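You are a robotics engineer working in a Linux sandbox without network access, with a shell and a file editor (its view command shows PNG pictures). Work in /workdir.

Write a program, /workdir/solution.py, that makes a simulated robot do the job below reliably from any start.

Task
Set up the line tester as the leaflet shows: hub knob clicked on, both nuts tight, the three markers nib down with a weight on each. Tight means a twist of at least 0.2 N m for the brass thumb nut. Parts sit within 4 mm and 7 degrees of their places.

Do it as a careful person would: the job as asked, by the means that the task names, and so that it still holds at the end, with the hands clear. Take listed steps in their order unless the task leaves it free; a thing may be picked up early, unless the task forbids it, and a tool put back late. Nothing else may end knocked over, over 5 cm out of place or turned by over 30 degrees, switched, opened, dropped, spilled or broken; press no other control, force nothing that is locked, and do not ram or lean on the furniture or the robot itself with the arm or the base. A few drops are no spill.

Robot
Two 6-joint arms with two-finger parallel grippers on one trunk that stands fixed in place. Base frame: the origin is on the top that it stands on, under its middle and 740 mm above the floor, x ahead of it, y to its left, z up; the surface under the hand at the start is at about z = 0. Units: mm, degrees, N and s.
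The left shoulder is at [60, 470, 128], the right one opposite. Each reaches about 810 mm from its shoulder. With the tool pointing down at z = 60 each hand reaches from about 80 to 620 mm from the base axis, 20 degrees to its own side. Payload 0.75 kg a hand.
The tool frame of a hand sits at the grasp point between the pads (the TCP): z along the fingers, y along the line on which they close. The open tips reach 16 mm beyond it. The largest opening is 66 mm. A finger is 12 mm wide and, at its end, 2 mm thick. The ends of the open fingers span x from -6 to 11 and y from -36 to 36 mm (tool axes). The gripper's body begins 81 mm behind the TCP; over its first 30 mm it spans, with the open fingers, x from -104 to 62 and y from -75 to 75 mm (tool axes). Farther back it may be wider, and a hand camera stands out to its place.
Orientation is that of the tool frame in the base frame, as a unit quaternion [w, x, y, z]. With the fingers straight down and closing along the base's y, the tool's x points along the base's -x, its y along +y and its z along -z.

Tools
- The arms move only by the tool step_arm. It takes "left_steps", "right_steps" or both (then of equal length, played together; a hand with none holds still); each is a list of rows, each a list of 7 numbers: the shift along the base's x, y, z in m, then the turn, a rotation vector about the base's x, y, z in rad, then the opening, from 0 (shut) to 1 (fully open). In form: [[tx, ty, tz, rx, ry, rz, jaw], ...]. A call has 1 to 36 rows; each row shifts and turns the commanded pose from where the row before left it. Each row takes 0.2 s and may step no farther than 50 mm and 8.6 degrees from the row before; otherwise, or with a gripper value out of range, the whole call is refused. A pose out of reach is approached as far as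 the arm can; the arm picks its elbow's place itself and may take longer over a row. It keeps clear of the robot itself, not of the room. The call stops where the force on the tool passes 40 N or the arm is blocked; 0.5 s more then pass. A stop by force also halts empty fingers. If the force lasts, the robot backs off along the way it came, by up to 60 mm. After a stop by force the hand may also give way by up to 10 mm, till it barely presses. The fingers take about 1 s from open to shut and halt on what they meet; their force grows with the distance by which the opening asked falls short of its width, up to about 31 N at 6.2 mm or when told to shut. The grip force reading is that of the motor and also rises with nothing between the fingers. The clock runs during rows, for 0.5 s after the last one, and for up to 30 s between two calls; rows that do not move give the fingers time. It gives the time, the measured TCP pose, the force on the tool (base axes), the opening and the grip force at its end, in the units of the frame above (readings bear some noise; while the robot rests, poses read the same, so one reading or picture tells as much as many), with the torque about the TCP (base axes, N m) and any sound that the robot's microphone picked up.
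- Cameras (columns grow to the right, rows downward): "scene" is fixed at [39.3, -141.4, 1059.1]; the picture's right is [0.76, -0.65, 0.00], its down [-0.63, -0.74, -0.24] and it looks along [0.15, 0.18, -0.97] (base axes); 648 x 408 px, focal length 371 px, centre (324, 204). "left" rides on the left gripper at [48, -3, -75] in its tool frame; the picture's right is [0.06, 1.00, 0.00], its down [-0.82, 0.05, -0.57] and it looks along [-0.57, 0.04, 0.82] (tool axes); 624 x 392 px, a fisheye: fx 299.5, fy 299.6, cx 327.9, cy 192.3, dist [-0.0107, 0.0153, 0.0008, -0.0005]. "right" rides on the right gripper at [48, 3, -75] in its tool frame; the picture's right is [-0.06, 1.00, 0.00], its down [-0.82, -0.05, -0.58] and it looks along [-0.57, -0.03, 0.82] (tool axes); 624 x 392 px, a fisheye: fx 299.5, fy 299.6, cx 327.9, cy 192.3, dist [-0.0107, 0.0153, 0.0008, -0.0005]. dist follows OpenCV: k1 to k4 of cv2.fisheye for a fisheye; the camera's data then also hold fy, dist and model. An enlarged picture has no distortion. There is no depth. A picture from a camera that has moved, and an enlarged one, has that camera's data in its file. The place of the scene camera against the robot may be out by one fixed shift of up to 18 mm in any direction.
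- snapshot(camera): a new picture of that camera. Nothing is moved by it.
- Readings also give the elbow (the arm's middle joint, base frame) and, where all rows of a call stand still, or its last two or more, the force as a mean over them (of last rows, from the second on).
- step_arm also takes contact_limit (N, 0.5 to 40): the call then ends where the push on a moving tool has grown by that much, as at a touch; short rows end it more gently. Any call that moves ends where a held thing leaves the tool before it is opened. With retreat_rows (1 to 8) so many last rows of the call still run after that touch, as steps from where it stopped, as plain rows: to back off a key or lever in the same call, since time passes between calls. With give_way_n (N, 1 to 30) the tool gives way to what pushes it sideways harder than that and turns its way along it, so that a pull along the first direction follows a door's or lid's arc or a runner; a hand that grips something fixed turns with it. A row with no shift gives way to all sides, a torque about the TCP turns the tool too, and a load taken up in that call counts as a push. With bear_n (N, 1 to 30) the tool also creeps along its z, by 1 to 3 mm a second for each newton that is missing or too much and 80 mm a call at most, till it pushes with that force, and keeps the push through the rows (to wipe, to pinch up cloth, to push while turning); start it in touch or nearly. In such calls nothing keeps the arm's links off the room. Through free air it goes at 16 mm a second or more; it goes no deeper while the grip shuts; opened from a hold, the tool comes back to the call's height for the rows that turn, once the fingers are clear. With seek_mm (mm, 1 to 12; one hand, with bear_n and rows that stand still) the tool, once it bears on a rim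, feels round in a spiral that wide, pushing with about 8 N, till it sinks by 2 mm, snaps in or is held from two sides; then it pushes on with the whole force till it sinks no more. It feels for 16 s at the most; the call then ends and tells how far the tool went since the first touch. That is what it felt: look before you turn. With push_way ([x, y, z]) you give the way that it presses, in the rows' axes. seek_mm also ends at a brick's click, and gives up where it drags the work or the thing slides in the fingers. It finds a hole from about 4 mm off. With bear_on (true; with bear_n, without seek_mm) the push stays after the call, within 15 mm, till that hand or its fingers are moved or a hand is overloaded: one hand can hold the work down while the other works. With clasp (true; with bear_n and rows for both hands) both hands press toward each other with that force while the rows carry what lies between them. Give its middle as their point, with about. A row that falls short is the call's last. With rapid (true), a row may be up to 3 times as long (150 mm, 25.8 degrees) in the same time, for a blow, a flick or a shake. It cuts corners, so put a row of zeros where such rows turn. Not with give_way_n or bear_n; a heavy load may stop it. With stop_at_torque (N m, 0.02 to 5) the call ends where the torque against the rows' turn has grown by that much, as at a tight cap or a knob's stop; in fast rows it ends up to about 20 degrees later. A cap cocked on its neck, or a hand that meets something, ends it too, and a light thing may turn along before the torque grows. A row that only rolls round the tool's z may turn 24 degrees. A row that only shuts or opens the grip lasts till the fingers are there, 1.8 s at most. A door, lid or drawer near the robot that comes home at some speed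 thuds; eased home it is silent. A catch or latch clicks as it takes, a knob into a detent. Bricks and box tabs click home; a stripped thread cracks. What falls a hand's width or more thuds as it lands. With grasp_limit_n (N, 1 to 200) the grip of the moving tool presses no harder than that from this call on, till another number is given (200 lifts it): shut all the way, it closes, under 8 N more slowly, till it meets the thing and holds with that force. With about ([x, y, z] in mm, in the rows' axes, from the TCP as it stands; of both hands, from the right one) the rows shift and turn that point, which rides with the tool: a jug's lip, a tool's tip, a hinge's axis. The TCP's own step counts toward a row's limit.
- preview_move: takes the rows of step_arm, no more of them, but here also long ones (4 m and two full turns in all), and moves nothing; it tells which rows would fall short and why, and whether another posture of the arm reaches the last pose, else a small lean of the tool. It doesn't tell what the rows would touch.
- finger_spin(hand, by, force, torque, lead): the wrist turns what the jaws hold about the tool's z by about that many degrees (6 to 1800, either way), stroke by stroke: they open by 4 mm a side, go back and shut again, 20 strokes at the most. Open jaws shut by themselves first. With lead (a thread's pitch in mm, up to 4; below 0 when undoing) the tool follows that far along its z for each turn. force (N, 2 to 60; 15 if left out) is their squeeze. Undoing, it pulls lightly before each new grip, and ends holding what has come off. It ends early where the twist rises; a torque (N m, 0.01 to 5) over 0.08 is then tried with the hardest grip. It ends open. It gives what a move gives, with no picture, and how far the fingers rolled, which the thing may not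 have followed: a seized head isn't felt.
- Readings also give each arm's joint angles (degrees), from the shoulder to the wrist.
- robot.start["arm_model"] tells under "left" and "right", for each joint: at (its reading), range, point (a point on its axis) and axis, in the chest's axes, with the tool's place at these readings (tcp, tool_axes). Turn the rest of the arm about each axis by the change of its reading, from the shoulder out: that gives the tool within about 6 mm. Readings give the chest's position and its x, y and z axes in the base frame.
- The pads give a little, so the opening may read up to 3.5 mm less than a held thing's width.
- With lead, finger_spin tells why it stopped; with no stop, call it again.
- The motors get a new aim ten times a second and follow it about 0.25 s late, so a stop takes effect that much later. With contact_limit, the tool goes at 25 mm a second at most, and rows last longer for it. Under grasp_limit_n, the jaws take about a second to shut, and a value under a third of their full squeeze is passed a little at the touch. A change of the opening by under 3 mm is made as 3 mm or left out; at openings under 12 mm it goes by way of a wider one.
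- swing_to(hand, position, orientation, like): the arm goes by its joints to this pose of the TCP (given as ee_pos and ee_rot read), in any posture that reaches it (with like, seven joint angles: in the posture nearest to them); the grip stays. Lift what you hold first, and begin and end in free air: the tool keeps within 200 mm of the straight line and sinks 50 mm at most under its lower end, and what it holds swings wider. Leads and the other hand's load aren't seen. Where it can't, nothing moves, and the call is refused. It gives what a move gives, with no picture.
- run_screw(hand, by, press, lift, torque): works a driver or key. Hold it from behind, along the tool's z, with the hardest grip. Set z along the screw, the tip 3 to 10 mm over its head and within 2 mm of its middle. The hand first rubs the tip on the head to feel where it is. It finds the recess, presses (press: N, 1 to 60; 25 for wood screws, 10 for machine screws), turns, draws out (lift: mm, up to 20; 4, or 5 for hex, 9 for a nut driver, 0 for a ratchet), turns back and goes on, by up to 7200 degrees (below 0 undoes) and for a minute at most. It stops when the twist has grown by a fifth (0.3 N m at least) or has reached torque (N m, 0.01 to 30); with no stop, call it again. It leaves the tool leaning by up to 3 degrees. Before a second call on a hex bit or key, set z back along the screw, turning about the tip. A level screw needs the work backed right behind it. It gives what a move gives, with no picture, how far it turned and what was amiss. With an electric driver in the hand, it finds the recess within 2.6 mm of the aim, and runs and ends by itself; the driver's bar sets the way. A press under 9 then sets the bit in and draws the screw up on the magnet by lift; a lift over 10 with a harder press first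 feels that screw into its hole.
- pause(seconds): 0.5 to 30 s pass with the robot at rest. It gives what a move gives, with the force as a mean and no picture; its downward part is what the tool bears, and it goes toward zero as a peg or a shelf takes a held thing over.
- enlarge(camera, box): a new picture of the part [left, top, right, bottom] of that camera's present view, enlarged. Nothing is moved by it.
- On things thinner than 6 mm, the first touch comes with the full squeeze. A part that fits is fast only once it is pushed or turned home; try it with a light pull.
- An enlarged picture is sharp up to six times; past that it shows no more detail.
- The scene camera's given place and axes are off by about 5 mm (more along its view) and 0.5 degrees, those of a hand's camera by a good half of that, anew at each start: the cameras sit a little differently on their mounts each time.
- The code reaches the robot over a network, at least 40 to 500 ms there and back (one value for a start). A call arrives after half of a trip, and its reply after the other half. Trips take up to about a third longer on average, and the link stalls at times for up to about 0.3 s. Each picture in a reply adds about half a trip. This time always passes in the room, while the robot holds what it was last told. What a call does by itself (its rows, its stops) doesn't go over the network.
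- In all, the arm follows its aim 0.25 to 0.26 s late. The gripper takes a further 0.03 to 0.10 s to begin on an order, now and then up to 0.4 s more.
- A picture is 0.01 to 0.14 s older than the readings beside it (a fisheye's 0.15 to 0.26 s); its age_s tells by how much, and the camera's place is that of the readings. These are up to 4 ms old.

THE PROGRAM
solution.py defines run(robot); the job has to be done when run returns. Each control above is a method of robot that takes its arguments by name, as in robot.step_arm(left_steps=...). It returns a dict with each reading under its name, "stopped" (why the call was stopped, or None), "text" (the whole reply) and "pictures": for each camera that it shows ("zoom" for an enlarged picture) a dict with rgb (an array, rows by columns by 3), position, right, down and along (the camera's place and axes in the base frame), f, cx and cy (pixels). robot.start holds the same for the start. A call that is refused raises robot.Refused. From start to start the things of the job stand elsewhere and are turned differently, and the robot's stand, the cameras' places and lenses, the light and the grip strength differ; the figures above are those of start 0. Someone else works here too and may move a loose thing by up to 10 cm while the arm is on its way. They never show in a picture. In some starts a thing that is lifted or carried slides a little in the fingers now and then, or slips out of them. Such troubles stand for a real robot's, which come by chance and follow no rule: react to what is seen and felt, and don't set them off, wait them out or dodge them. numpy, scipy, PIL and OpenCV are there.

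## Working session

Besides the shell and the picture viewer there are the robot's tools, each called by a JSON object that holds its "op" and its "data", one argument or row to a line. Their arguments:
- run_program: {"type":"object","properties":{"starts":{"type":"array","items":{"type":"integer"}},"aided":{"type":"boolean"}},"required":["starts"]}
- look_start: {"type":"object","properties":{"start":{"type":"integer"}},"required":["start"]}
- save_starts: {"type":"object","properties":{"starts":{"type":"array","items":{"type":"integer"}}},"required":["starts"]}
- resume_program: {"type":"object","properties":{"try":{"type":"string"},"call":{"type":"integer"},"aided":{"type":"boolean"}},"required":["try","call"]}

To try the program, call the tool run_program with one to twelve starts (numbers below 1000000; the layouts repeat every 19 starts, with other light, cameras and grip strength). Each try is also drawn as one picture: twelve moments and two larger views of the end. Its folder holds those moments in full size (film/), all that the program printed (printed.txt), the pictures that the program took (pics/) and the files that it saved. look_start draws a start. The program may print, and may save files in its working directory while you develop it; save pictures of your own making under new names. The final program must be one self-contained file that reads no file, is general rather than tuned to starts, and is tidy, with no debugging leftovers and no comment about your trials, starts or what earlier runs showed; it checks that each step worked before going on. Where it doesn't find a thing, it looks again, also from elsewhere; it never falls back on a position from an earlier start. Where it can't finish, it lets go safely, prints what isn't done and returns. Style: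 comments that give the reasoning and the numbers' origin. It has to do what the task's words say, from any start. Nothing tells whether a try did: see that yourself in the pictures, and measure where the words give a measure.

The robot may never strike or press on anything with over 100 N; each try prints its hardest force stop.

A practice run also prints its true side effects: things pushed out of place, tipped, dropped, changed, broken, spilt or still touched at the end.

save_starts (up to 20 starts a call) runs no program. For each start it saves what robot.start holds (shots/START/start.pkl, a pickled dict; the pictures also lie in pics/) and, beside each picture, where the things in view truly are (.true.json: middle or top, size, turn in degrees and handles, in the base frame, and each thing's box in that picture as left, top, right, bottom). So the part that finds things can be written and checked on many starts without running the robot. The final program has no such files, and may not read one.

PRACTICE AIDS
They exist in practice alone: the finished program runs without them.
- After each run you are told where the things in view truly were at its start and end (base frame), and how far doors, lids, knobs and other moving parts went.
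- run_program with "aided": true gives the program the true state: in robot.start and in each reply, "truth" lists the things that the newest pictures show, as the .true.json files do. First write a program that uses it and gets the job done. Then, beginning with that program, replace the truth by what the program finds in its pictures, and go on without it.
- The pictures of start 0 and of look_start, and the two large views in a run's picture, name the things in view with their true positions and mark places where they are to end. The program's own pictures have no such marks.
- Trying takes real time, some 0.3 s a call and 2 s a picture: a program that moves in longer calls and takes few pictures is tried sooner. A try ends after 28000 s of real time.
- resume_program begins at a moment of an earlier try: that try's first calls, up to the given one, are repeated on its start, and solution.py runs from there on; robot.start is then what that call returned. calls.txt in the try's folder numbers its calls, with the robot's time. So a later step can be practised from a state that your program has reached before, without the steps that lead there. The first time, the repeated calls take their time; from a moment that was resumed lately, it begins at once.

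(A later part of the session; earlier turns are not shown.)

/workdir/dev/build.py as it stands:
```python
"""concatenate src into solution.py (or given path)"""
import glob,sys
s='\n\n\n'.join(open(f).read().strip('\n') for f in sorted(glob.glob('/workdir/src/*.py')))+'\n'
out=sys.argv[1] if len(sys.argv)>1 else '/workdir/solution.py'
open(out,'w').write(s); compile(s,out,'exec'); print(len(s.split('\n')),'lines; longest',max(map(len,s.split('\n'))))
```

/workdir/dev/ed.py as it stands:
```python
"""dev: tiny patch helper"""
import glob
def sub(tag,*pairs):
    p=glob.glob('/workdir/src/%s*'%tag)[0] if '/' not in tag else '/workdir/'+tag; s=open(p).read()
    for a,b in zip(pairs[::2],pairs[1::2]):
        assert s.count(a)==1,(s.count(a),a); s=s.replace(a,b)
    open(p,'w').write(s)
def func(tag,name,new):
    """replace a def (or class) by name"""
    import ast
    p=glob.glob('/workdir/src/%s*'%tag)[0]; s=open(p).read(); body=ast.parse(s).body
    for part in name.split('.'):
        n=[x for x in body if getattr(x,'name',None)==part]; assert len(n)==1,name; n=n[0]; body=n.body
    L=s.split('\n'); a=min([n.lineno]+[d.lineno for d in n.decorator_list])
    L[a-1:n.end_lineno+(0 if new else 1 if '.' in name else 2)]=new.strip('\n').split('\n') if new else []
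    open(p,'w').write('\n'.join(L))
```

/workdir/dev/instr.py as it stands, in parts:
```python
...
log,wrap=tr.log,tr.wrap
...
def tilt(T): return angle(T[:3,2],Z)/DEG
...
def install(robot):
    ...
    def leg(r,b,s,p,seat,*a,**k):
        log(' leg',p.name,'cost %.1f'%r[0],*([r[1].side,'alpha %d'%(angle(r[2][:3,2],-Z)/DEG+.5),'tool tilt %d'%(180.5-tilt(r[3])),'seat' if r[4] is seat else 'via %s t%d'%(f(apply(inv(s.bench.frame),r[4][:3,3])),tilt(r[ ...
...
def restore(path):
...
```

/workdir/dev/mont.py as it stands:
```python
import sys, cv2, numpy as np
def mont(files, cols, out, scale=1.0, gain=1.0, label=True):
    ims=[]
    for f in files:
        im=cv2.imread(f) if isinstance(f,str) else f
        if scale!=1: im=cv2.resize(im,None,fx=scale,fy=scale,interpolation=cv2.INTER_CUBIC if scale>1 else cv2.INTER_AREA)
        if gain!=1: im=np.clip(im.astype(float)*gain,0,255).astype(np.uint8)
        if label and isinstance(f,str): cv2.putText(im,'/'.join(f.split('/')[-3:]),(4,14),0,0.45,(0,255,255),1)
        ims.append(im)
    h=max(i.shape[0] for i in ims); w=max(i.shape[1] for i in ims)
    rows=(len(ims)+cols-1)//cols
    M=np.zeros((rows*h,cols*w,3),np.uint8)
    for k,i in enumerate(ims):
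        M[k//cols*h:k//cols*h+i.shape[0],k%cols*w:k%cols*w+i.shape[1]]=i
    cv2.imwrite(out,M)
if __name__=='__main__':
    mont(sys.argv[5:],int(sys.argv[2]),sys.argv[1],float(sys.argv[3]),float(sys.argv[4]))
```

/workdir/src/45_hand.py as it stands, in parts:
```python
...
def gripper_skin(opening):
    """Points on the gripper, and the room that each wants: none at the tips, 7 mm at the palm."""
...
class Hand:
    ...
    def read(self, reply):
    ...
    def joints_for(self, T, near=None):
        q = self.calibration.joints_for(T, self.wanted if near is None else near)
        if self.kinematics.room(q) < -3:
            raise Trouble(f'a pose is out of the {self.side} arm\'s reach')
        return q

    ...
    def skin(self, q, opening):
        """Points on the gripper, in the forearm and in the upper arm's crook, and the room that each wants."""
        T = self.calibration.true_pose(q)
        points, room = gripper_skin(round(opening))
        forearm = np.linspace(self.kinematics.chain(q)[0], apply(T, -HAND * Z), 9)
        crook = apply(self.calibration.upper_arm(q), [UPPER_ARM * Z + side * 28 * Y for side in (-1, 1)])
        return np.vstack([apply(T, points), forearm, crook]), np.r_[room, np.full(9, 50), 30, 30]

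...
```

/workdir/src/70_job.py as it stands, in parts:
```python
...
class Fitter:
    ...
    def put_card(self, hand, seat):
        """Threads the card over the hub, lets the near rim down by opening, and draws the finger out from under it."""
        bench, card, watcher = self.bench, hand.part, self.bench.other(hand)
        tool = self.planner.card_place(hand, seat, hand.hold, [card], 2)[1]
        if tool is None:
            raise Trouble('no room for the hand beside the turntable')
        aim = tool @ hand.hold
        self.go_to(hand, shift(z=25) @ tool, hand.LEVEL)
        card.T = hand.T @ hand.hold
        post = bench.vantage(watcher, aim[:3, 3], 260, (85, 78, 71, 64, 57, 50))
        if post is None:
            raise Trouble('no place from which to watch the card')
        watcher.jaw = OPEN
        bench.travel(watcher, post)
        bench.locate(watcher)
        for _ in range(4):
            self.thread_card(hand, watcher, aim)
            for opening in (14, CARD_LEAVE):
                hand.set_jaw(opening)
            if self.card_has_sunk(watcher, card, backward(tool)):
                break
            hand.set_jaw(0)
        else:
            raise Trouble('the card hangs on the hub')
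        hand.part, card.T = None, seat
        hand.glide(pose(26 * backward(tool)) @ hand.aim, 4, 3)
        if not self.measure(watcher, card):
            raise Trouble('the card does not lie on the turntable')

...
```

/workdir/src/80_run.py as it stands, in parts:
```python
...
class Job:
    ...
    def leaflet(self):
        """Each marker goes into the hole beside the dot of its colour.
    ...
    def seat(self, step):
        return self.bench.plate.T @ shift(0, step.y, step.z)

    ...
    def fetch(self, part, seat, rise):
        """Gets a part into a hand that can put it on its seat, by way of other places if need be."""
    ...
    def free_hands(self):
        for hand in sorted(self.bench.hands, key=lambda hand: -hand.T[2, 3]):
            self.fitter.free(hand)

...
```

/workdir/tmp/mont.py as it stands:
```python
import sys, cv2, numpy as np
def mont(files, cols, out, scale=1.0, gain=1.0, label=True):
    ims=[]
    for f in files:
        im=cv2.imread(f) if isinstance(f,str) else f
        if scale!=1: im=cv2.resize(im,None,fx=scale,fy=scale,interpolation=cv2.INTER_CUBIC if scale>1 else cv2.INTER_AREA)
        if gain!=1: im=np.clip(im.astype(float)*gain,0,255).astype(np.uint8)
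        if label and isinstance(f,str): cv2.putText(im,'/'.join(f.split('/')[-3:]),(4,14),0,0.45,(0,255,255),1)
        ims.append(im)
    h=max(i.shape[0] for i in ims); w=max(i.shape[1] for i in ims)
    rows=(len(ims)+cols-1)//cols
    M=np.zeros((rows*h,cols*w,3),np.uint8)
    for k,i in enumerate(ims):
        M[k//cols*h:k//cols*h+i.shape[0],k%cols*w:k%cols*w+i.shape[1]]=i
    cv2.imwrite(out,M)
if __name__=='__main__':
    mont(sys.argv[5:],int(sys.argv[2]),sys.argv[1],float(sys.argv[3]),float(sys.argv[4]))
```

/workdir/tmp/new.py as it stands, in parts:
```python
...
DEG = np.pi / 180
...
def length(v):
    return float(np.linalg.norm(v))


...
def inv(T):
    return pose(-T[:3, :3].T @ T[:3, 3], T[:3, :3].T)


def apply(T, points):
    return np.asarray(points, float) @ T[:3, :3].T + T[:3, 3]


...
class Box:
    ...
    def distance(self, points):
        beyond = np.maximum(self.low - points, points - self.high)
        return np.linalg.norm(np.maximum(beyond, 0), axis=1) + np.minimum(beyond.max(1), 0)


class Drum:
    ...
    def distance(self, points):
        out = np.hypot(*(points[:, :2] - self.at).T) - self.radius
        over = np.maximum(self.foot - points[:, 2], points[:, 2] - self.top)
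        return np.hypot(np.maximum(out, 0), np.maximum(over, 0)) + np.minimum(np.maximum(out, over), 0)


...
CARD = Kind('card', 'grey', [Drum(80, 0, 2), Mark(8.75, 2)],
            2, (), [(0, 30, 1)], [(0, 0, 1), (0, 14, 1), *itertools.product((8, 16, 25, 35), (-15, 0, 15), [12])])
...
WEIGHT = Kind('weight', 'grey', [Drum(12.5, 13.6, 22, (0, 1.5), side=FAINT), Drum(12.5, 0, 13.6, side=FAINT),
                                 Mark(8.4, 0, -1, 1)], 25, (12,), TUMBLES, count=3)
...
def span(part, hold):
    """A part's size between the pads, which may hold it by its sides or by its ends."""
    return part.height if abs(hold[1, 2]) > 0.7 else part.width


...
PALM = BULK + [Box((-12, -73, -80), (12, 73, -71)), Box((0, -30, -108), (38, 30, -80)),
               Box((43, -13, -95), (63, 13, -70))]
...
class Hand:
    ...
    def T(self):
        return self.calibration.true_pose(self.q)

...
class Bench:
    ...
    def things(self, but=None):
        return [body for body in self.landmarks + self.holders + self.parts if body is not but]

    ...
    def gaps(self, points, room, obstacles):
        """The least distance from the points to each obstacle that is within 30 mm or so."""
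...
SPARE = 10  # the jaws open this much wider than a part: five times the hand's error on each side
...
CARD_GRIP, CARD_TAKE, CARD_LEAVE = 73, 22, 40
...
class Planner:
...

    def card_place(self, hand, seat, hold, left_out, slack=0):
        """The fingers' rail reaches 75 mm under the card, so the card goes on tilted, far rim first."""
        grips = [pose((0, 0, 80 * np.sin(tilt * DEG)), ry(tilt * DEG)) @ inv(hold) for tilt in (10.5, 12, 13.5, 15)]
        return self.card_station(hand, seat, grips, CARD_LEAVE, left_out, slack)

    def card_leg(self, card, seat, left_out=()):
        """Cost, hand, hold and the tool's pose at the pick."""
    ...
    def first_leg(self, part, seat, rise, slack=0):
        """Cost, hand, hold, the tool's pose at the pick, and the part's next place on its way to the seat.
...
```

View /workdir/tmp/m.png

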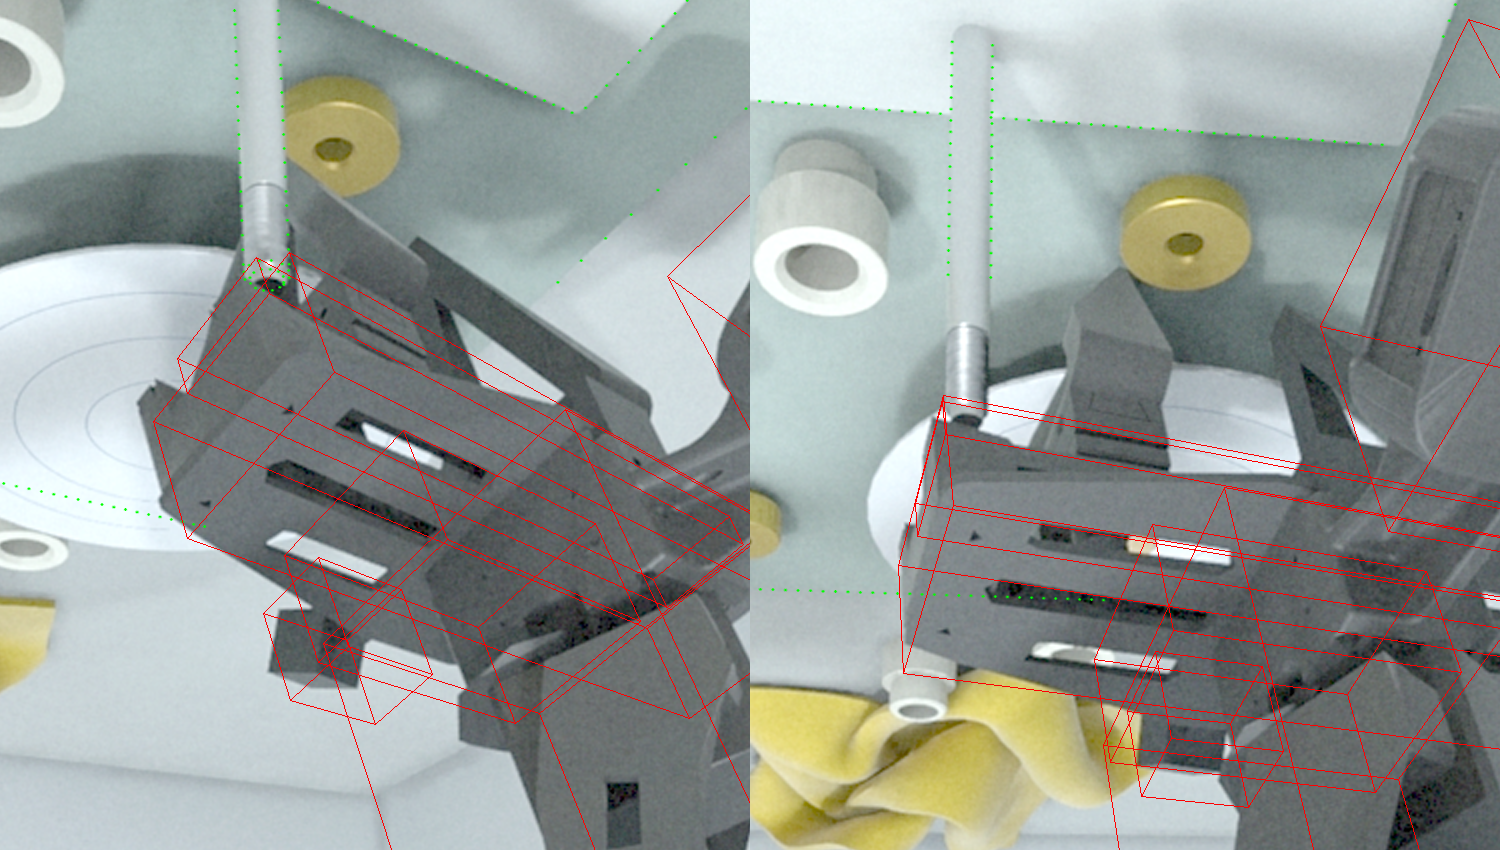

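```bash
cd /workdir && cat > tmp/e5.py <<'E'
from ed import *
sub('60','def card_place(self, hand, seat, hold, left_out, slack=0):','def card_place(self, hand, seat, hold, left_out, slack=2):')
sub('70','card_place(hand, seat, hand.hold, [card], 2)','card_place(hand, seat, hand.hold, [card], 4)')
E
dev/py tmp/e5.py; head -20 dev/lib.py; cat > tmp/p8.py <<'E'
from instr import *
from multiprocessing import Pool
def go(d):
    job=restore(d+'/ck_0.pkl'); B=job.bench; Pl=job.fitter.planner; job.steps=job.leaflet()
    for st in job.steps[:2]:
        p=[p for p in B.parts if p.kind is st.kind][0]; p.T=job.seat(st); p.mounted=True
    card=[p for p in B.parts if p.kind is CARD][0]; seat=job.seat(job.steps[2]); out=d[5:]
    full=list(lib.PALM); obs=[b for b in B.things()+B.furniture if b is not card]; res=[]
    for old in(1,0):
        lib.PALM[:]=full[:3]+full[3+old:]; lib.gripper_skin.cache_clear()
        c,*leg=Pl.card_leg(card,seat)
        if c==np.inf: out+=' | FAIL'; continue
        res.append((c,leg,Pl.card_place(leg[0],seat,leg[1],[card],4)[1]))
    for c,(h,hold,tool),t in res:
        pts,room=h.skin(h.calibration.joints_for(t,h.LEVEL),CARD_LEAVE)
        out+=' | %.1f %s take p%d h%d put t%.1f h%d gap %.1f'%(c,h.side[0],tilt(tool)-90+.5,np.arctan2(tool[1,2],tool[0,2])/DEG,tilt(t@hold),np.arctan2(t[1,2],t[0,2])/DEG,B.gaps(pts-3*Z,room,obs).min())
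    return out
for r in Pool(2).imap(go,sys.argv[1:]): print(r)
E
dev/py tmp/p8.py $(cat dev/all19.txt) runs/045_start76 runs/045_start83 runs/036_start32 runs/036_start42 runs/036_start45 runs/018_start*
```

```text
"""dev: load the src pieces into one namespace"""
import glob,sys
sys.path.insert(0,'/workdir/dev')
from rec import *
from mont import mont
for _f in sorted(glob.glob('/workdir/src/*.py')):
    exec(compile(open(_f).read(),_f,'exec'))
np.set_printoptions(precision=2,suppress=True,linewidth=200)
def draw(view,points=None,hits=None,scale=1,g=0.7,text=''):
    im=np.clip(255*(view.rgb[...,::-1]/np.percentile(view.rgb,99.5))**g,0,255).astype(np.uint8)
    im=cv2.resize(im,None,fx=scale,fy=scale,interpolation=cv2.INTER_CUBIC if scale>=1 else cv2.INTER_AREA)
    if points is not None and len(points):
        for k,p in enumerate(np.clip((view.project(points)+.5)*scale-.5,-99,9999)):
            c=(0,255,0) if hits is None or hits[k]>0.4 else (0,0,255)
            cv2.circle(im,(int(round(p[0]*16)),int(round(p[1]*16))),12,c,-1,cv2.LINE_AA,4)
    cv2.putText(im,text,(4,14),0,0.5,(0,255,255),1)
    return im
def save(ims,cols=3): mont(ims,min(cols,len(ims)),'/workdir/tmp/m.png')
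036_start0 | 8.4 r take p28 h47 put t15.0 h53 gap -0.9 | 11.6 r take p28 h47 put t15.0 h53 gap -0.9
019_start20 | 7.8 r take p28 h48 put t13.5 h114 gap 2.5 | 8.4 r take p28 h48 put t15.0 h114 gap 7.8
020_start21 | 9.1 r take p32 h-5 put t13.5 h114 gap 2.5 | 9.2 r take p32 h108 put t15.0 h114 gap 7.8
027_start22 | 8.4 r take p28 h108 put t15.0 h114 gap 5.8 | 8.9 r take p32 h108 put t15.0 h114 gap 7.8
020_start23 | 7.6 r take p28 h113 put t13.5 h71 gap 2.5 | 8.0 r take p28 h113 put t13.5 h71 gap 2.5
016_start5 | 8.7 r take p28 h108 put t13.5 h66 gap 2.5 | 9.1 r take p28 h108 put t15.0 h66 gap 7.8
019_start25 | 7.4 r take p28 h114 put t13.5 h114 gap 2.5 | 7.6 r take p28 h114 put t15.0 h114 gap 7.8
023_start26 | 7.7 r take p28 h48 put t15.0 h114 gap 7.8 | 8.1 r take p28 h48 put t15.0 h114 gap 7.8
027_start27 | 7.5 r take p28 h48 put t15.0 h114 gap 7.8 | 7.7 r take p28 h114 put t15.0 h114 gap 7.8
019_start28 | 7.9 r take p28 h107 put t13.5 h107 gap 2.5 | 8.1 r take p28 h107 put t13.5 h107 gap 2.5
016_start10 | 8.5 r take p28 h108 put t13.5 h66 gap 2.5 | 8.8 r take p32 h108 put t13.5 h72 gap 2.5
023_start30 | 8.6 r take p28 h47 put t15.0 h119 gap -1.7 | 10.5 r take p28 h47 put t15.0 h131 gap 4.2
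027_start31 | 9.5 r take p28 h47 put t15.0 h53 gap -0.9 | 11.5 r take p32 h47 put t15.0 h131 gap 4.2
020_start32 | 8.4 r take p28 h108 put t13.5 h114 gap 2.5 | 8.7 r take p28 h108 put t13.5 h108 gap 2.5
023_start33 | 8.4 r take p28 h108 put t13.5 h66 gap 2.5 | 9.0 r take p28 h108 put t13.5 h66 gap 2.5
027_start34 | 7.8 r take p28 h113 put t13.5 h65 gap 2.5 | 8.0 r take p28 h113 put t15.0 h71 gap 8.7
019_start35 | 7.6 r take p28 h47 put t15.0 h113 gap 7.8 | 7.8 r take p28 h113 put t15.0 h113 gap 7.8
020_start36 | 7.4 r take p28 h113 put t13.5 h114 gap 2.5 | 7.5 r take p28 h113 put t15.0 h114 gap 7.8
023_start37 | 7.4 r take p28 h114 put t13.5 h114 gap 2.5 | 7.8 r take p28 h114 put t13.5 h114 gap 2.5
045_start76 | 8.2 r take p28 h48 put t15.0 h54 gap -0.9 | 11.4 r take p28 h48 put t15.0 h54 gap -0.9
045_start83 | 7.6 r take p28 h113 put t15.0 h113 gap 7.8 | 8.1 r take p28 h113 put t15.0 h113 gap 7.8
036_start32 | 8.4 r take p28 h108 put t13.5 h114 gap 2.5 | 8.7 r take p28 h108 put t13.5 h108 gap 2.5
036_start42 | 7.1 r take p28 h113 put t13.5 h71 gap 2.5 | 7.3 r take p28 h113 put t13.5 h71 gap 2.5
036_start45 | 7.6 r take p28 h48 put t15.0 h114 gap 7.8 | 8.0 r take p28 h48 put t15.0 h114 gap 7.8
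018_start12 | 9.4 r take p28 h48 put t15.0 h54 gap -0.9 | 11.4 r take p28 h48 put t15.0 h132 gap 4.2
018_start16 | 7.5 r take p28 h48 put t13.5 h114 gap 2.5 | 7.8 r take p28 h48 put t15.0 h114 gap 7.8
018_start3 | 8.2 r take p28 h107 put t13.5 h113 gap 2.5 | 8.5 r take p28 h107 put t13.5 h107 gap 2.5
018_start9 | 7.5 r take p28 h114 put t15.0 h42 gap 9.2 | 7.7 r take p28 h114 put t15.0 h42 gap 9.2
```

```bash
cd /workdir && tail -n2 runs/045_start76/calls.txt; tail -n3 runs/045_start76/trace.txt | cut -c1-300; cat runs/045_start76/solution.py; cat > solution.py <<'E'
import sys; sys.path.insert(0,'/workdir/dev')
import instr, lib
from lib import *
def run(robot):
    rb=instr.install(robot); job=instr.restore('/workdir/runs/045_start76/ck_0.pkl')
    for h in job.bench.hands: h.read(robot.start)
    instr.wrap(Fitter,'is_barred',lambda r,b,s,h,t: print('barred',r,t[:3,3].round(),t[:3,2].round(2),t[:3,0].round(2)))
    job.steps=job.leaflet(); st=job.steps[-1]; left=job.bench.hands[1]
    part=min((p for p in job.bench.parts if p.kind is WEIGHT),key=lambda p:length(p.centre-left.kinematics.shoulder))
    for k in range(3):
        try:
            job.fetch(part,job.seat(st),st.depth+20); print('fetched'); break
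        except Trouble as t:
            print(t); job.fitter.planner.failed+=[left.aim]; job.free_hands()
    job.free_hands()
E
cat dev/rec.py
```

```text
141 321.0 s preview_move
142 321.3 s preview_move
 135  256    found 2 mark [-91,275,81] t1 e56; mark [-91,275,81] t1 e56
 135  256  PARTS brid [-150,0,26] t0 e193; turn [42,270,23] t0 e120; card [50,-270,40] t0 e112; bush [-57,-186,23] t0 e116; bush [-117,-237,23] t0 e109; bush [-94,-293,23] t0 e105; mark [-91,336,81] t1 e80; mark [-91,215,82] t1 e77; nut [-155,260,17] t0 e58; slee [-86,165,38] t0 e56; weig [-156,314,
 135  256  CHECKPOINT 0
import sys; sys.path.insert(0,'/workdir/dev')
import instr, lib
from lib import *
def run(robot):
    rb=instr.install(robot); job=lib.Job(rb); job.begin(); b=job.bench; P=job.fitter.planner; L=b.hands[1]
    w=[p for p in b.parts if p.kind is WEIGHT and p.centre[0]<175]
    if not w: return
    w=w[0]; print(w.centre,L.kinematics.shoulder,L.calibration.state[:14]/Calibration.DOUBT[:14],L.kinematics.limits.T/DEG)
    b.rest(L); L.get_in_step(); seen=[]
    st=sorted([e for k,e in P.stations(w,w.T,35).items() if k[0] is L],key=lambda e:e[0])
    for cost,tool in st[:16]:
        qs=[L.joints_for(shift(z=z)@tool,L.REST) if L.kinematics.room(L.calibration.joints_for(shift(z=z)@tool,L.REST))>-3 else None for z in (80,45,20,0)]
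        qs=[q for q in qs if q is not None]; qs=[L.REST+(qs[0]-L.REST)*s for s in np.arange(1,8)/8]+qs
        rows=[];c=L.command
        for q in qs:
            T=L.kinematics.forward(q-droop(q)); rows.append([*map(float,difference(T,c)*[1e-3,1e-3,1e-3,1,1,1]),35/66]); c=T
        try: t=robot.preview_move(left_steps=rows)['text']
        except robot.Refused as e: t=str(e)
        print('%.1f'%cost,np.round(qs[-1]/DEG).astype(int),'cl %.0f'%b.clearance(L,qs[-3]),len(rows),t[:260].replace('\n',' '))
"""dev only: records every call and reply into log.pkl (stream of pickles)"""
import pickle, time, cv2, numpy as np
class Rec:
    def __init__(s, robot):
        s._r=robot; s.Refused=robot.Refused; s.start=robot.start; s._f=open('log.pkl','wb'); s.n=0; s._k=0
        s._put('start',{},robot.start,0)
    def _put(s,name,k,r,dt):
        if isinstance(r,dict):
            r=dict(r); r['pictures']={c:{**p,'rgb':cv2.imencode('.png',np.ascontiguousarray(p['rgb']),[cv2.IMWRITE_PNG_COMPRESSION,1])[1]} for c,p in r.get('pictures',{}).items()}
        if s._f.tell()>30e6: s._k+=1; s._f=open('log.pkl.%02d'%s._k,'wb')
        pickle.dump((name,k,r,dt),s._f); s._f.flush()
    def note(s,tag,obj):
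        pickle.dump(('note',tag,obj,0),s._f); s._f.flush()
    def __getattr__(s,name):
        fn=getattr(s._r,name)
        def f(**k):
            t=time.time()
            try: r=fn(**k)
            except s.Refused as e:
                s.n+=1; s._put(name,k,'REFUSED '+str(e),0); raise
            s.n+=1; s._put(name,k,r,time.time()-t); return r
        return f
def load(d,decode=True,files=99):
    out=[]
    import glob
    for fn in sorted(glob.glob(d+'/log.pkl*'))[:files]:
      with open(fn,'rb') as f:
        while True:
            try: e=pickle.load(f)
            except (EOFError,pickle.UnpicklingError): break
            if decode and e[0]!='note' and isinstance(e[2],dict):
                for p in e[2]['pictures'].values(): p['rgb']=cv2.imdecode(p['rgb'],1)
            out.append(e)
    return out
def dec(p):
    return p if p['rgb'].ndim==3 else {**p,'rgb':cv2.imdecode(p['rgb'],1)}
def last(k=1):
    import glob
    return sorted(glob.glob('/workdir/runs/*'))[-k]
def rundir(n):
    import glob
    return glob.glob('/workdir/runs/%03d_*'%int(n))[0]
```

{"op": "resume_program", "data": {
  "try": "045_start76",
  "call": 135
}}

```text
start 76: the program ran to its end; ended at 566 s after 50 calls; force stops 0; side effects: none; picture: runs/047_start76/film.png
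truly, at the start (base frame, mm): bearing ring middle [334.0, -381.0, 13.0], turned -11.0 degrees; black turntable middle [401.0, 240.0, 24.0], turned -90.0 degrees; round test card middle [409.0, -300.0, 40.0], turned -90.0 degrees; spacer sleeve middle [273.0, 135.0, 38.0], turned 64.0 degrees; spacer sleeve middle [396.0, -194.0, 38.0], turned -177.0 degrees; yellow bridge middle [209.0, -30.0, 25.0], turned -90.0 degrees; guide bush middle [265.0, -323.0, 23.0], turned 3.0 degrees; black sample marker middle [268.0, 245.0, 82.0], turned -90.0 degrees; steel weight middle [203.0, 284.0, 20.0], turned -105.0 degrees; guide bush middle [302.0, -216.0, 23.0], turned 174.0 degrees; blue sample marker middle [268.0, 186.0, 82.0], turned -90.0 degrees; steel weight middle [151.0, 343.0, 12.0], turned -88.0 degrees; guide bush middle [242.0, -267.0, 23.0], turned -123.0 degrees; red sample marker middle [268.0, 305.0, 82.0], turned -90.0 degrees; steel weight middle [260.0, 362.0, 13.0], turned 178.0 degrees; red hub knob middle [224.0, -372.0, 21.0], turned -117.0 degrees
truly, at the end (base frame, mm): bearing ring middle [334.0, -381.0, 13.0], turned -11.0 degrees; black turntable middle [401.0, 240.0, 24.0], turned -90.0 degrees; round test card middle [409.0, -300.0, 40.0], turned -90.0 degrees; spacer sleeve middle [273.0, 135.0, 38.0], turned 64.0 degrees; spacer sleeve middle [396.0, -194.0, 38.0], turned -177.0 degrees; yellow bridge middle [209.0, -30.0, 25.0], turned -90.0 degrees; guide bush middle [265.0, -323.0, 23.0], turned 3.0 degrees; black sample marker middle [268.0, 245.0, 82.0], turned -90.0 degrees; steel weight middle [203.0, 284.0, 20.0], turned -105.0 degrees; guide bush middle [302.0, -216.0, 23.0], turned 174.0 degrees; blue sample marker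 middle [268.0, 186.0, 82.0], turned -90.0 degrees; steel weight middle [105.0, -43.0, 12.0], turned -135.0 degrees; guide bush middle [242.0, -267.0, 23.0], turned -123.0 degrees; red sample marker middle [268.0, 305.0, 82.0], turned -90.0 degrees; steel weight middle [260.0, 362.0, 13.0], turned 178.0 degrees; red hub knob middle [224.0, -372.0, 21.0], turned -117.0 degrees
barred True [162. 329.  21.] [-0.17 -0.01 -0.99] [-0.99 -0.03  0.17]
barred True [159. 329.  21.] [-0.34 -0.01 -0.94] [ 0.94  0.03 -0.34]
barred True [156. 327.  21.] [-0.    0.26 -0.97] [1.   0.03 0.  ]
barred True [162. 329.  21.] [-0.17 -0.01 -0.99] [-0.99 -0.03  0.17]
barred True [159. 329.  21.] [-0.34 -0.01 -0.94] [ 0.94  0.03 -0.34]
barred True [162. 329.  21.] [-0.17 -0.01 -0.99] [-0.99 -0.03  0.17]
barred True [156. 327.  21.] [-0.    0.26 -0.97] [1.   0.03 0.  ]
barred False [160. 325.  17.] [-0.    0.26 -0.97] [-0.03  0.97  0.26]
barred False [123. -55.  22.] [-0.34  0.35 -0.87] [ 0.61 -0.63 -0.49]
fetched
```

```bash
cd /workdir && dev/py -c "
from ed import *
sub('80','            planner.failed.append(tool)\n','            planner.failed += [tool] * 3  # unlike a mishap, a refusal is sure to come again\n')
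" && dev/py dev/build.py && cp solution.py tmp/solution_048.py && (dev/py dev/plan0.py $(cat dev/all19.txt) > tmp/plan_new.txt 2>&1; python - <<'E'
for a,b in zip(open('/workdir/tmp/plan_old.txt'),open('/workdir/tmp/plan_new.txt')):
    a,b=a.split(),b.split(); print(a[0],[(x,y) for x,y in zip(a,b) if x!=y and 'card' not in x])
E
)
```

```text
2435 lines; longest 120
Still running in the background as job /tmp/bash_jobs.1000/b2be65ac62ff (pid 23735).
```

```bash
cat /tmp/bash_jobs.1000/b2be65ac62ff/stdout; grep -c FAIL /workdir/tmp/plan_new.txt; grep -o "card:[a-z0-9]*" /workdir/tmp/plan_new.txt | tr '\n' ' '; df -h /workdir | tail -1
```

```text
2435 lines; longest 120
036_start0 []
019_start20 []
020_start21 []
027_start22 [('slee:r90/1(17)r50/40(9)', 'slee:~r90/15(22)r50/40(9)'), ('weig:l100/10(16)l60/30(9)', 'weig:l110/20(16)l60/30(9)')]
020_start23 [('slee:l10/10(5)', 'slee:l10/10(6)'), ('weig:l10/10(6)', 'weig:l0/0(6)')]
016_start5 []
019_start25 [('bush:r130/50(19)r60/30(9)', 'bush:r130/50(19)r50/40(9)')]
023_start26 []
027_start27 []
019_start28 []
016_start10 [('nut:r0/0(10)', 'nut:r0/0(9)')]
023_start30 [('nut:l20/20(14)l0/0(7)', 'nut:l30/30(14)l0/0(7)')]
027_start31 []
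020_start32 []
023_start33 [('nut:l0/15(12)', 'nut:l20/35(14)l0/0(7)'), ('weig:l20/20(7)', 'weig:l20/20(8)')]
027_start34 [('weig:l20/19(7)', 'weig:l30/30(7)')]
019_start35 []
020_start36 []
023_start37 []
0
card:12 card:8 card:9 card:9 card:8 card:9 card:8 card:8 card:8 card:8 card:9 card:10 card:11 card:9 card:9 card:8 card:8 card:7 card:8 /dev/vda        252G   20G   62G  25% /
```

```bash
cd /workdir && cat > tmp/p9.py <<'E'
from instr import *
def go(d,n):
    job=restore(d+'/ck_0.pkl'); B=job.bench; Pl=job.fitter.planner; job.steps=job.leaflet()
    for st in job.steps[:n+1]:
        seat=job.seat(st); p=min((p for p in B.parts if p.kind is st.kind and not p.mounted),key=lambda p:length(p.centre-seat[:3,3]))
        if st is not job.steps[n]: p.T=seat; p.mounted=True
    print(p.name,apply(inv(B.frame),p.centre),p.T[:3,2])
    full=list(lib.PALM); obs=B.things(p)+B.furniture; res=[]
    for old in(1,0):
        lib.PALM[:]=full[:3]+full[3+old:]; lib.gripper_skin.cache_clear()
        for sl in(0,2):
            c,*leg=Pl.first_leg(p,seat,st.depth+20,sl)
            if c<np.inf: res.append((old,sl,c,leg)); break
    for old,sl,c,(h,hold,t,_) in res:
        pts,room=h.skin(h.calibration.joints_for(t,h.REST),span(p,hold)+SPARE); print(old,sl,c,t[:3,2],t[:3,1])
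        for i,b in enumerate(obs):
            g=b.distance(pts)-room
            if g.min()<4: print('    ',i,getattr(b,'name',''),g.min().round(1),apply(inv(t),pts[g.argmin()]).round())
go('runs/027_start22',5); go('runs/023_start33',8)
E
dev/py tmp/p9.py
```

```text
sleeve [-128.79 -412.05    9.8 ] [ 0.08 -1.    0.  ]
1 0 17.179058975552742 [-0.01 -0.01 -1.  ] [ 1.    0.08 -0.01]
     24  3.1 [ 8. 17. 16.]
     26  -1.8 [ 12. -73. -71.]
0 2 22.138726887456166 [-0.27 -0.03 -0.96] [ 0.96  0.08 -0.27]
     24  -1.0 [ 8. 17. 16.]
nut [-71.31 389.03   8.77] [-0.01  0.26  0.97]
1 0 13.928457948463283 [-0.   -0.58 -0.82] [-1.    0.04 -0.02]
     0  3.6 [  9. -18.  16.]
0 0 13.928457948463283 [-0.   -0.58 -0.82] [-1.    0.04 -0.02]
     0  3.6 [  9. -18.  16.]
```

{"op": "run_program", "data": {
  "starts": [68,69,79,95]
}}

```text
start 68: the program ran to its end; ended at 2357 s after 1132 calls; force stops 0; side effects: none; picture: runs/048_start68/film.png
truly, at the start (base frame, mm): bearing ring middle [276.0, -249.0, 13.0], turned 41.0 degrees; black turntable middle [401.0, 240.0, 24.0], turned -90.0 degrees; round test card middle [409.0, -300.0, 40.0], turned -90.0 degrees; spacer sleeve middle [496.0, 6.0, 38.0], turned -54.0 degrees; spacer sleeve middle [281.0, -202.0, 38.0], turned -76.0 degrees; yellow bridge middle [209.0, -30.0, 25.0], turned -90.0 degrees; guide bush middle [404.0, -201.0, 23.0], turned -92.0 degrees; black sample marker middle [268.0, 245.0, 82.0], turned -90.0 degrees; steel weight middle [213.0, 272.0, 20.0], turned -143.0 degrees; guide bush middle [222.0, -347.0, 23.0], turned -24.0 degrees; blue sample marker middle [268.0, 185.0, 82.0], turned -90.0 degrees; steel weight middle [270.0, 377.0, 12.0], turned -175.0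 degrees; guide bush middle [333.0, -202.0, 23.0], turned 24.0 degrees; red sample marker middle [268.0, 305.0, 82.0], turned -90.0 degrees; steel weight middle [336.0, 373.0, 12.0], turned -176.0 degrees; red hub knob middle [374.0, -390.0, 21.0], turned -7.0 degrees
truly, at the end (base frame, mm): bearing ring middle [358.0, -29.0, 25.0], turned 18.0 degrees; black turntable middle [358.0, -29.0, 44.0], turned 104.0 degrees; round test card middle [359.0, -29.0, 38.0], turned -7.0 degrees; spacer sleeve middle [358.0, 84.0, 50.0], turned 3.0 degrees; spacer sleeve middle [357.0, -144.0, 50.0], turned -81.0 degrees; yellow bridge middle [358.0, -30.0, 85.0], turned -90.0 degrees; guide bush middle [358.0, -85.0, 93.0], turned -32.0 degrees; black sample marker middle [358.0, 44.0, 108.0], turned 92.0 degrees; steel weight middle [359.0, 1.0, 173.0], turned -173.0 degrees; guide bush middle [359.0, 44.0, 93.0], turned -141.0 degrees; blue sample marker middle [359.0, 3.0, 108.0], turned 47.0 degrees; steel weight middle [356.0, -85.0, 173.0], turned 71.0 degrees; guide bush middle [358.0, 4.0, 93.0], turned -69.0 degrees; red sample marker middle [357.0, -85.0, 108.0], turned 0.0 degrees; steel weight middle [357.0, 45.0, 173.0], turned -170.0 degrees; red hub knob middle [358.0, -29.0, 51.0], turned 161.0 degrees
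A nut is tight: the wrist read 0.32 N m.
A nut is tight: the wrist read 0.30 N m.
Trouble: the left arm stopped: stopped in row 8 (left hand): the held thing left the tool; the commanded pose is now the measured one.
Trouble: the weight sits too far askew in the fingers.
Trouble: the weight sits too far askew in the fingers.
The line tester is set up.

start 69: the program ran to its end; ended at 2104 s after 998 calls; force stops 0; side effects: none; picture: runs/048_start69/film.png
truly, at the start (base frame, mm): bearing ring middle [174.0, -217.0, 11.0], turned -69.0 degrees; black turntable middle [407.0, 255.0, 24.0], turned 171.0 degrees; round test card middle [409.0, -300.0, 40.0], turned -90.0 degrees; spacer sleeve middle [224.0, -423.0, 29.0], turned -152.0 degrees; spacer sleeve middle [325.0, -440.0, 10.0], turned -1.0 degrees; yellow bridge middle [209.0, -30.0, 25.0], turned -90.0 degrees; guide bush middle [334.0, -207.0, 23.0], turned 89.0 degrees; black sample marker middle [268.0, 245.0, 82.0], turned -90.0 degrees; steel weight middle [207.0, 322.0, 20.0], turned -177.0 degrees; guide bush middle [285.0, -218.0, 23.0], turned 3.0 degrees; blue sample marker middle [268.0, 185.0, 82.0], turned -90.0 degrees; steel weight middle [214.0, 184.0, 20.0], turned 82.0 degrees; guide bush middle [187.0, -334.0, 23.0], turned -83.0 degrees; red sample marker middle [268.0, 305.0, 82.0], turned -90.0 degrees; steel weight middle [277.0, 148.0, 20.0], turned -6.0 degrees; red hub knob middle [296.0, -277.0, 21.0], turned 162.0 degrees
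truly, at the end (base frame, mm): black turntable middle [358.0, -30.0, 44.0], turned -12.0 degrees; round test card middle [358.0, -30.0, 38.0], turned -5.0 degrees; spacer sleeve middle [359.0, 84.0, 50.0], turned -19.0 degrees; spacer sleeve middle [357.0, -144.0, 50.0], turned 90.0 degrees; yellow bridge middle [358.0, -31.0, 85.0], turned -91.0 degrees; guide bush middle [358.0, 3.0, 93.0], turned 46.0 degrees; black sample marker middle [359.0, 44.0, 108.0], turned 44.0 degrees; steel weight middle [359.0, 46.0, 173.0], turned 33.0 degrees; guide bush middle [357.0, -85.0, 93.0], turned 2.0 degrees; blue sample marker middle [358.0, 2.0, 108.0], turned -13.0 degrees; steel weight middle [356.0, -84.0, 173.0], turned 23.0 degrees; guide bush middle [359.0, 44.0, 93.0], turned 97.0 degrees; red sample marker middle [357.0, -85.0, 108.0], turned -19.0 degrees; steel weight middle [357.0, 0.0, 173.0], turned -156.0 degrees; red hub knob middle [358.0, -30.0, 51.0], turned 163.0 degrees; brass thumb nut middle [357.0, -144.0, 98.0], turned 168.0 degrees
A nut is tight: the wrist read 0.31 N m.
A nut is tight: the wrist read 0.31 N m.
Trouble: the weight is not where it was.
Trouble: the left arm stopped: stopped in row 8 (left hand): the held thing left the tool; the commanded pose is now the measured one.
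The line tester is set up.

start 79: the program ran to its end; ended at 2100 s after 892 calls; force stops 0; side effects: none; picture: runs/048_start79/film.png
truly, at the start (base frame, mm): bearing ring middle [508.0, -143.0, 10.0], turned -84.0 degrees; black turntable middle [401.0, 240.0, 24.0], turned -90.0 degrees; round test card middle [409.0, -300.0, 40.0], turned -90.0 degrees; spacer sleeve middle [279.0, -205.0, 38.0], turned -90.0 degrees; spacer sleeve middle [230.0, -442.0, 10.0], turned -175.0 degrees; yellow bridge middle [209.0, -30.0, 25.0], turned -90.0 degrees; guide bush middle [570.0, -222.0, 14.0], turned 78.0 degrees; black sample marker middle [268.0, 245.0, 82.0], turned -90.0 degrees; steel weight middle [274.0, 346.0, 20.0], turned 116.0 degrees; guide bush middle [214.0, -262.0, 23.0], turned -90.0 degrees; blue sample marker middle [268.0, 185.0, 82.0], turned -90.0 degrees; steel weight middle [207.0, 374.0, 12.0], turned -6.0 degrees; guide bush middle [224.0, -313.0, 23.0], turned -63.0 degrees; red sample marker middle [268.0, 305.0, 82.0], turned -90.0 degrees; steel weight middle [216.0, 218.0, 20.0], turned -107.0 degrees; red hub knob middle [283.0, -379.0, 21.0], turned 146.0 degrees
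truly, at the end (base frame, mm): black turntable middle [358.0, -29.0, 44.0], turned 30.0 degrees; round test card middle [359.0, -29.0, 38.0], turned -89.0 degrees; spacer sleeve middle [359.0, -143.0, 50.0], turned -89.0 degrees; spacer sleeve middle [356.0, 85.0, 50.0], turned -150.0 degrees; yellow bridge middle [358.0, -29.0, 85.0], turned -90.0 degrees; guide bush middle [358.0, -84.0, 93.0], turned 8.0 degrees; black sample marker middle [358.0, 44.0, 108.0], turned 45.0 degrees; steel weight middle [358.0, -87.0, 173.0], turned 175.0 degrees; guide bush middle [358.0, 5.0, 93.0], turned 117.0 degrees; blue sample marker middle [358.0, 4.0, 108.0], turned -165.0 degrees; steel weight middle [358.0, 43.0, 173.0], turned 154.0 degrees; guide bush middle [358.0, 45.0, 93.0], turned 161.0 degrees; red sample marker middle [358.0, -85.0, 108.0], turned 2.0 degrees; steel weight middle [358.0, 2.0, 173.0], turned 132.0 degrees; red hub knob middle [358.0, -29.0, 51.0], turned 41.0 degrees; brass thumb nut middle [358.0, -143.0, 98.0], turned 71.0 degrees
A nut is tight: the wrist read 0.30 N m.
A nut is tight: the wrist read 0.30 N m.
The line tester is set up.

start 95: the program ran to its end; ended at 2100 s after 875 calls; force stops 0; side effects: none; picture: runs/048_start95/film.png
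truly, at the start (base frame, mm): bearing ring middle [334.0, -381.0, 13.0], turned -11.0 degrees; black turntable middle [401.0, 240.0, 24.0], turned -90.0 degrees; round test card middle [409.0, -300.0, 40.0], turned -90.0 degrees; spacer sleeve middle [273.0, 135.0, 38.0], turned 64.0 degrees; spacer sleeve middle [396.0, -194.0, 38.0], turned -177.0 degrees; yellow bridge middle [209.0, -30.0, 25.0], turned -90.0 degrees; guide bush middle [265.0, -323.0, 23.0], turned 3.0 degrees; black sample marker middle [268.0, 245.0, 82.0], turned -90.0 degrees; steel weight middle [203.0, 284.0, 20.0], turned -105.0 degrees; guide bush middle [302.0, -216.0, 23.0], turned 174.0 degrees; blue sample marker middle [268.0, 186.0, 82.0], turned -90.0 degrees; steel weight middle [151.0, 343.0, 12.0], turned -88.0 degrees; guide bush middle [242.0, -267.0, 23.0], turned -123.0 degrees; red sample marker middle [268.0, 305.0, 82.0], turned -90.0 degrees; steel weight middle [260.0, 362.0, 13.0], turned 178.0 degrees; red hub knob middle [224.0, -372.0, 21.0], turned -117.0 degrees
truly, at the end (base frame, mm): black turntable middle [357.0, -31.0, 44.0], turned 90.0 degrees; round test card middle [357.0, -31.0, 38.0], turned -84.0 degrees; spacer sleeve middle [359.0, 82.0, 50.0], turned -103.0 degrees; spacer sleeve middle [356.0, -145.0, 50.0], turned -163.0 degrees; yellow bridge middle [357.0, -31.0, 85.0], turned -91.0 degrees; guide bush middle [359.0, 43.0, 93.0], turned -120.0 degrees; black sample marker middle [358.0, 43.0, 108.0], turned 59.0 degrees; steel weight middle [357.0, 0.0, 173.0], turned 104.0 degrees; guide bush middle [358.0, 3.0, 93.0], turned 70.0 degrees; blue sample marker middle [358.0, 2.0, 108.0], turned 1.0 degrees; steel weight middle [357.0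, 42.0, 173.0], turned 58.0 degrees; guide bush middle [357.0, -86.0, 93.0], turned -109.0 degrees; red sample marker middle [357.0, -86.0, 108.0], turned -32.0 degrees; steel weight middle [358.0, -86.0, 173.0], turned 53.0 degrees; red hub knob middle [357.0, -31.0, 51.0], turned 76.0 degrees; brass thumb nut middle [356.0, -145.0, 98.0], turned -69.0 degrees
A nut is tight: the wrist read 0.34 N m.
A nut is tight: the wrist read 0.33 N m.
The line tester is set up.
```

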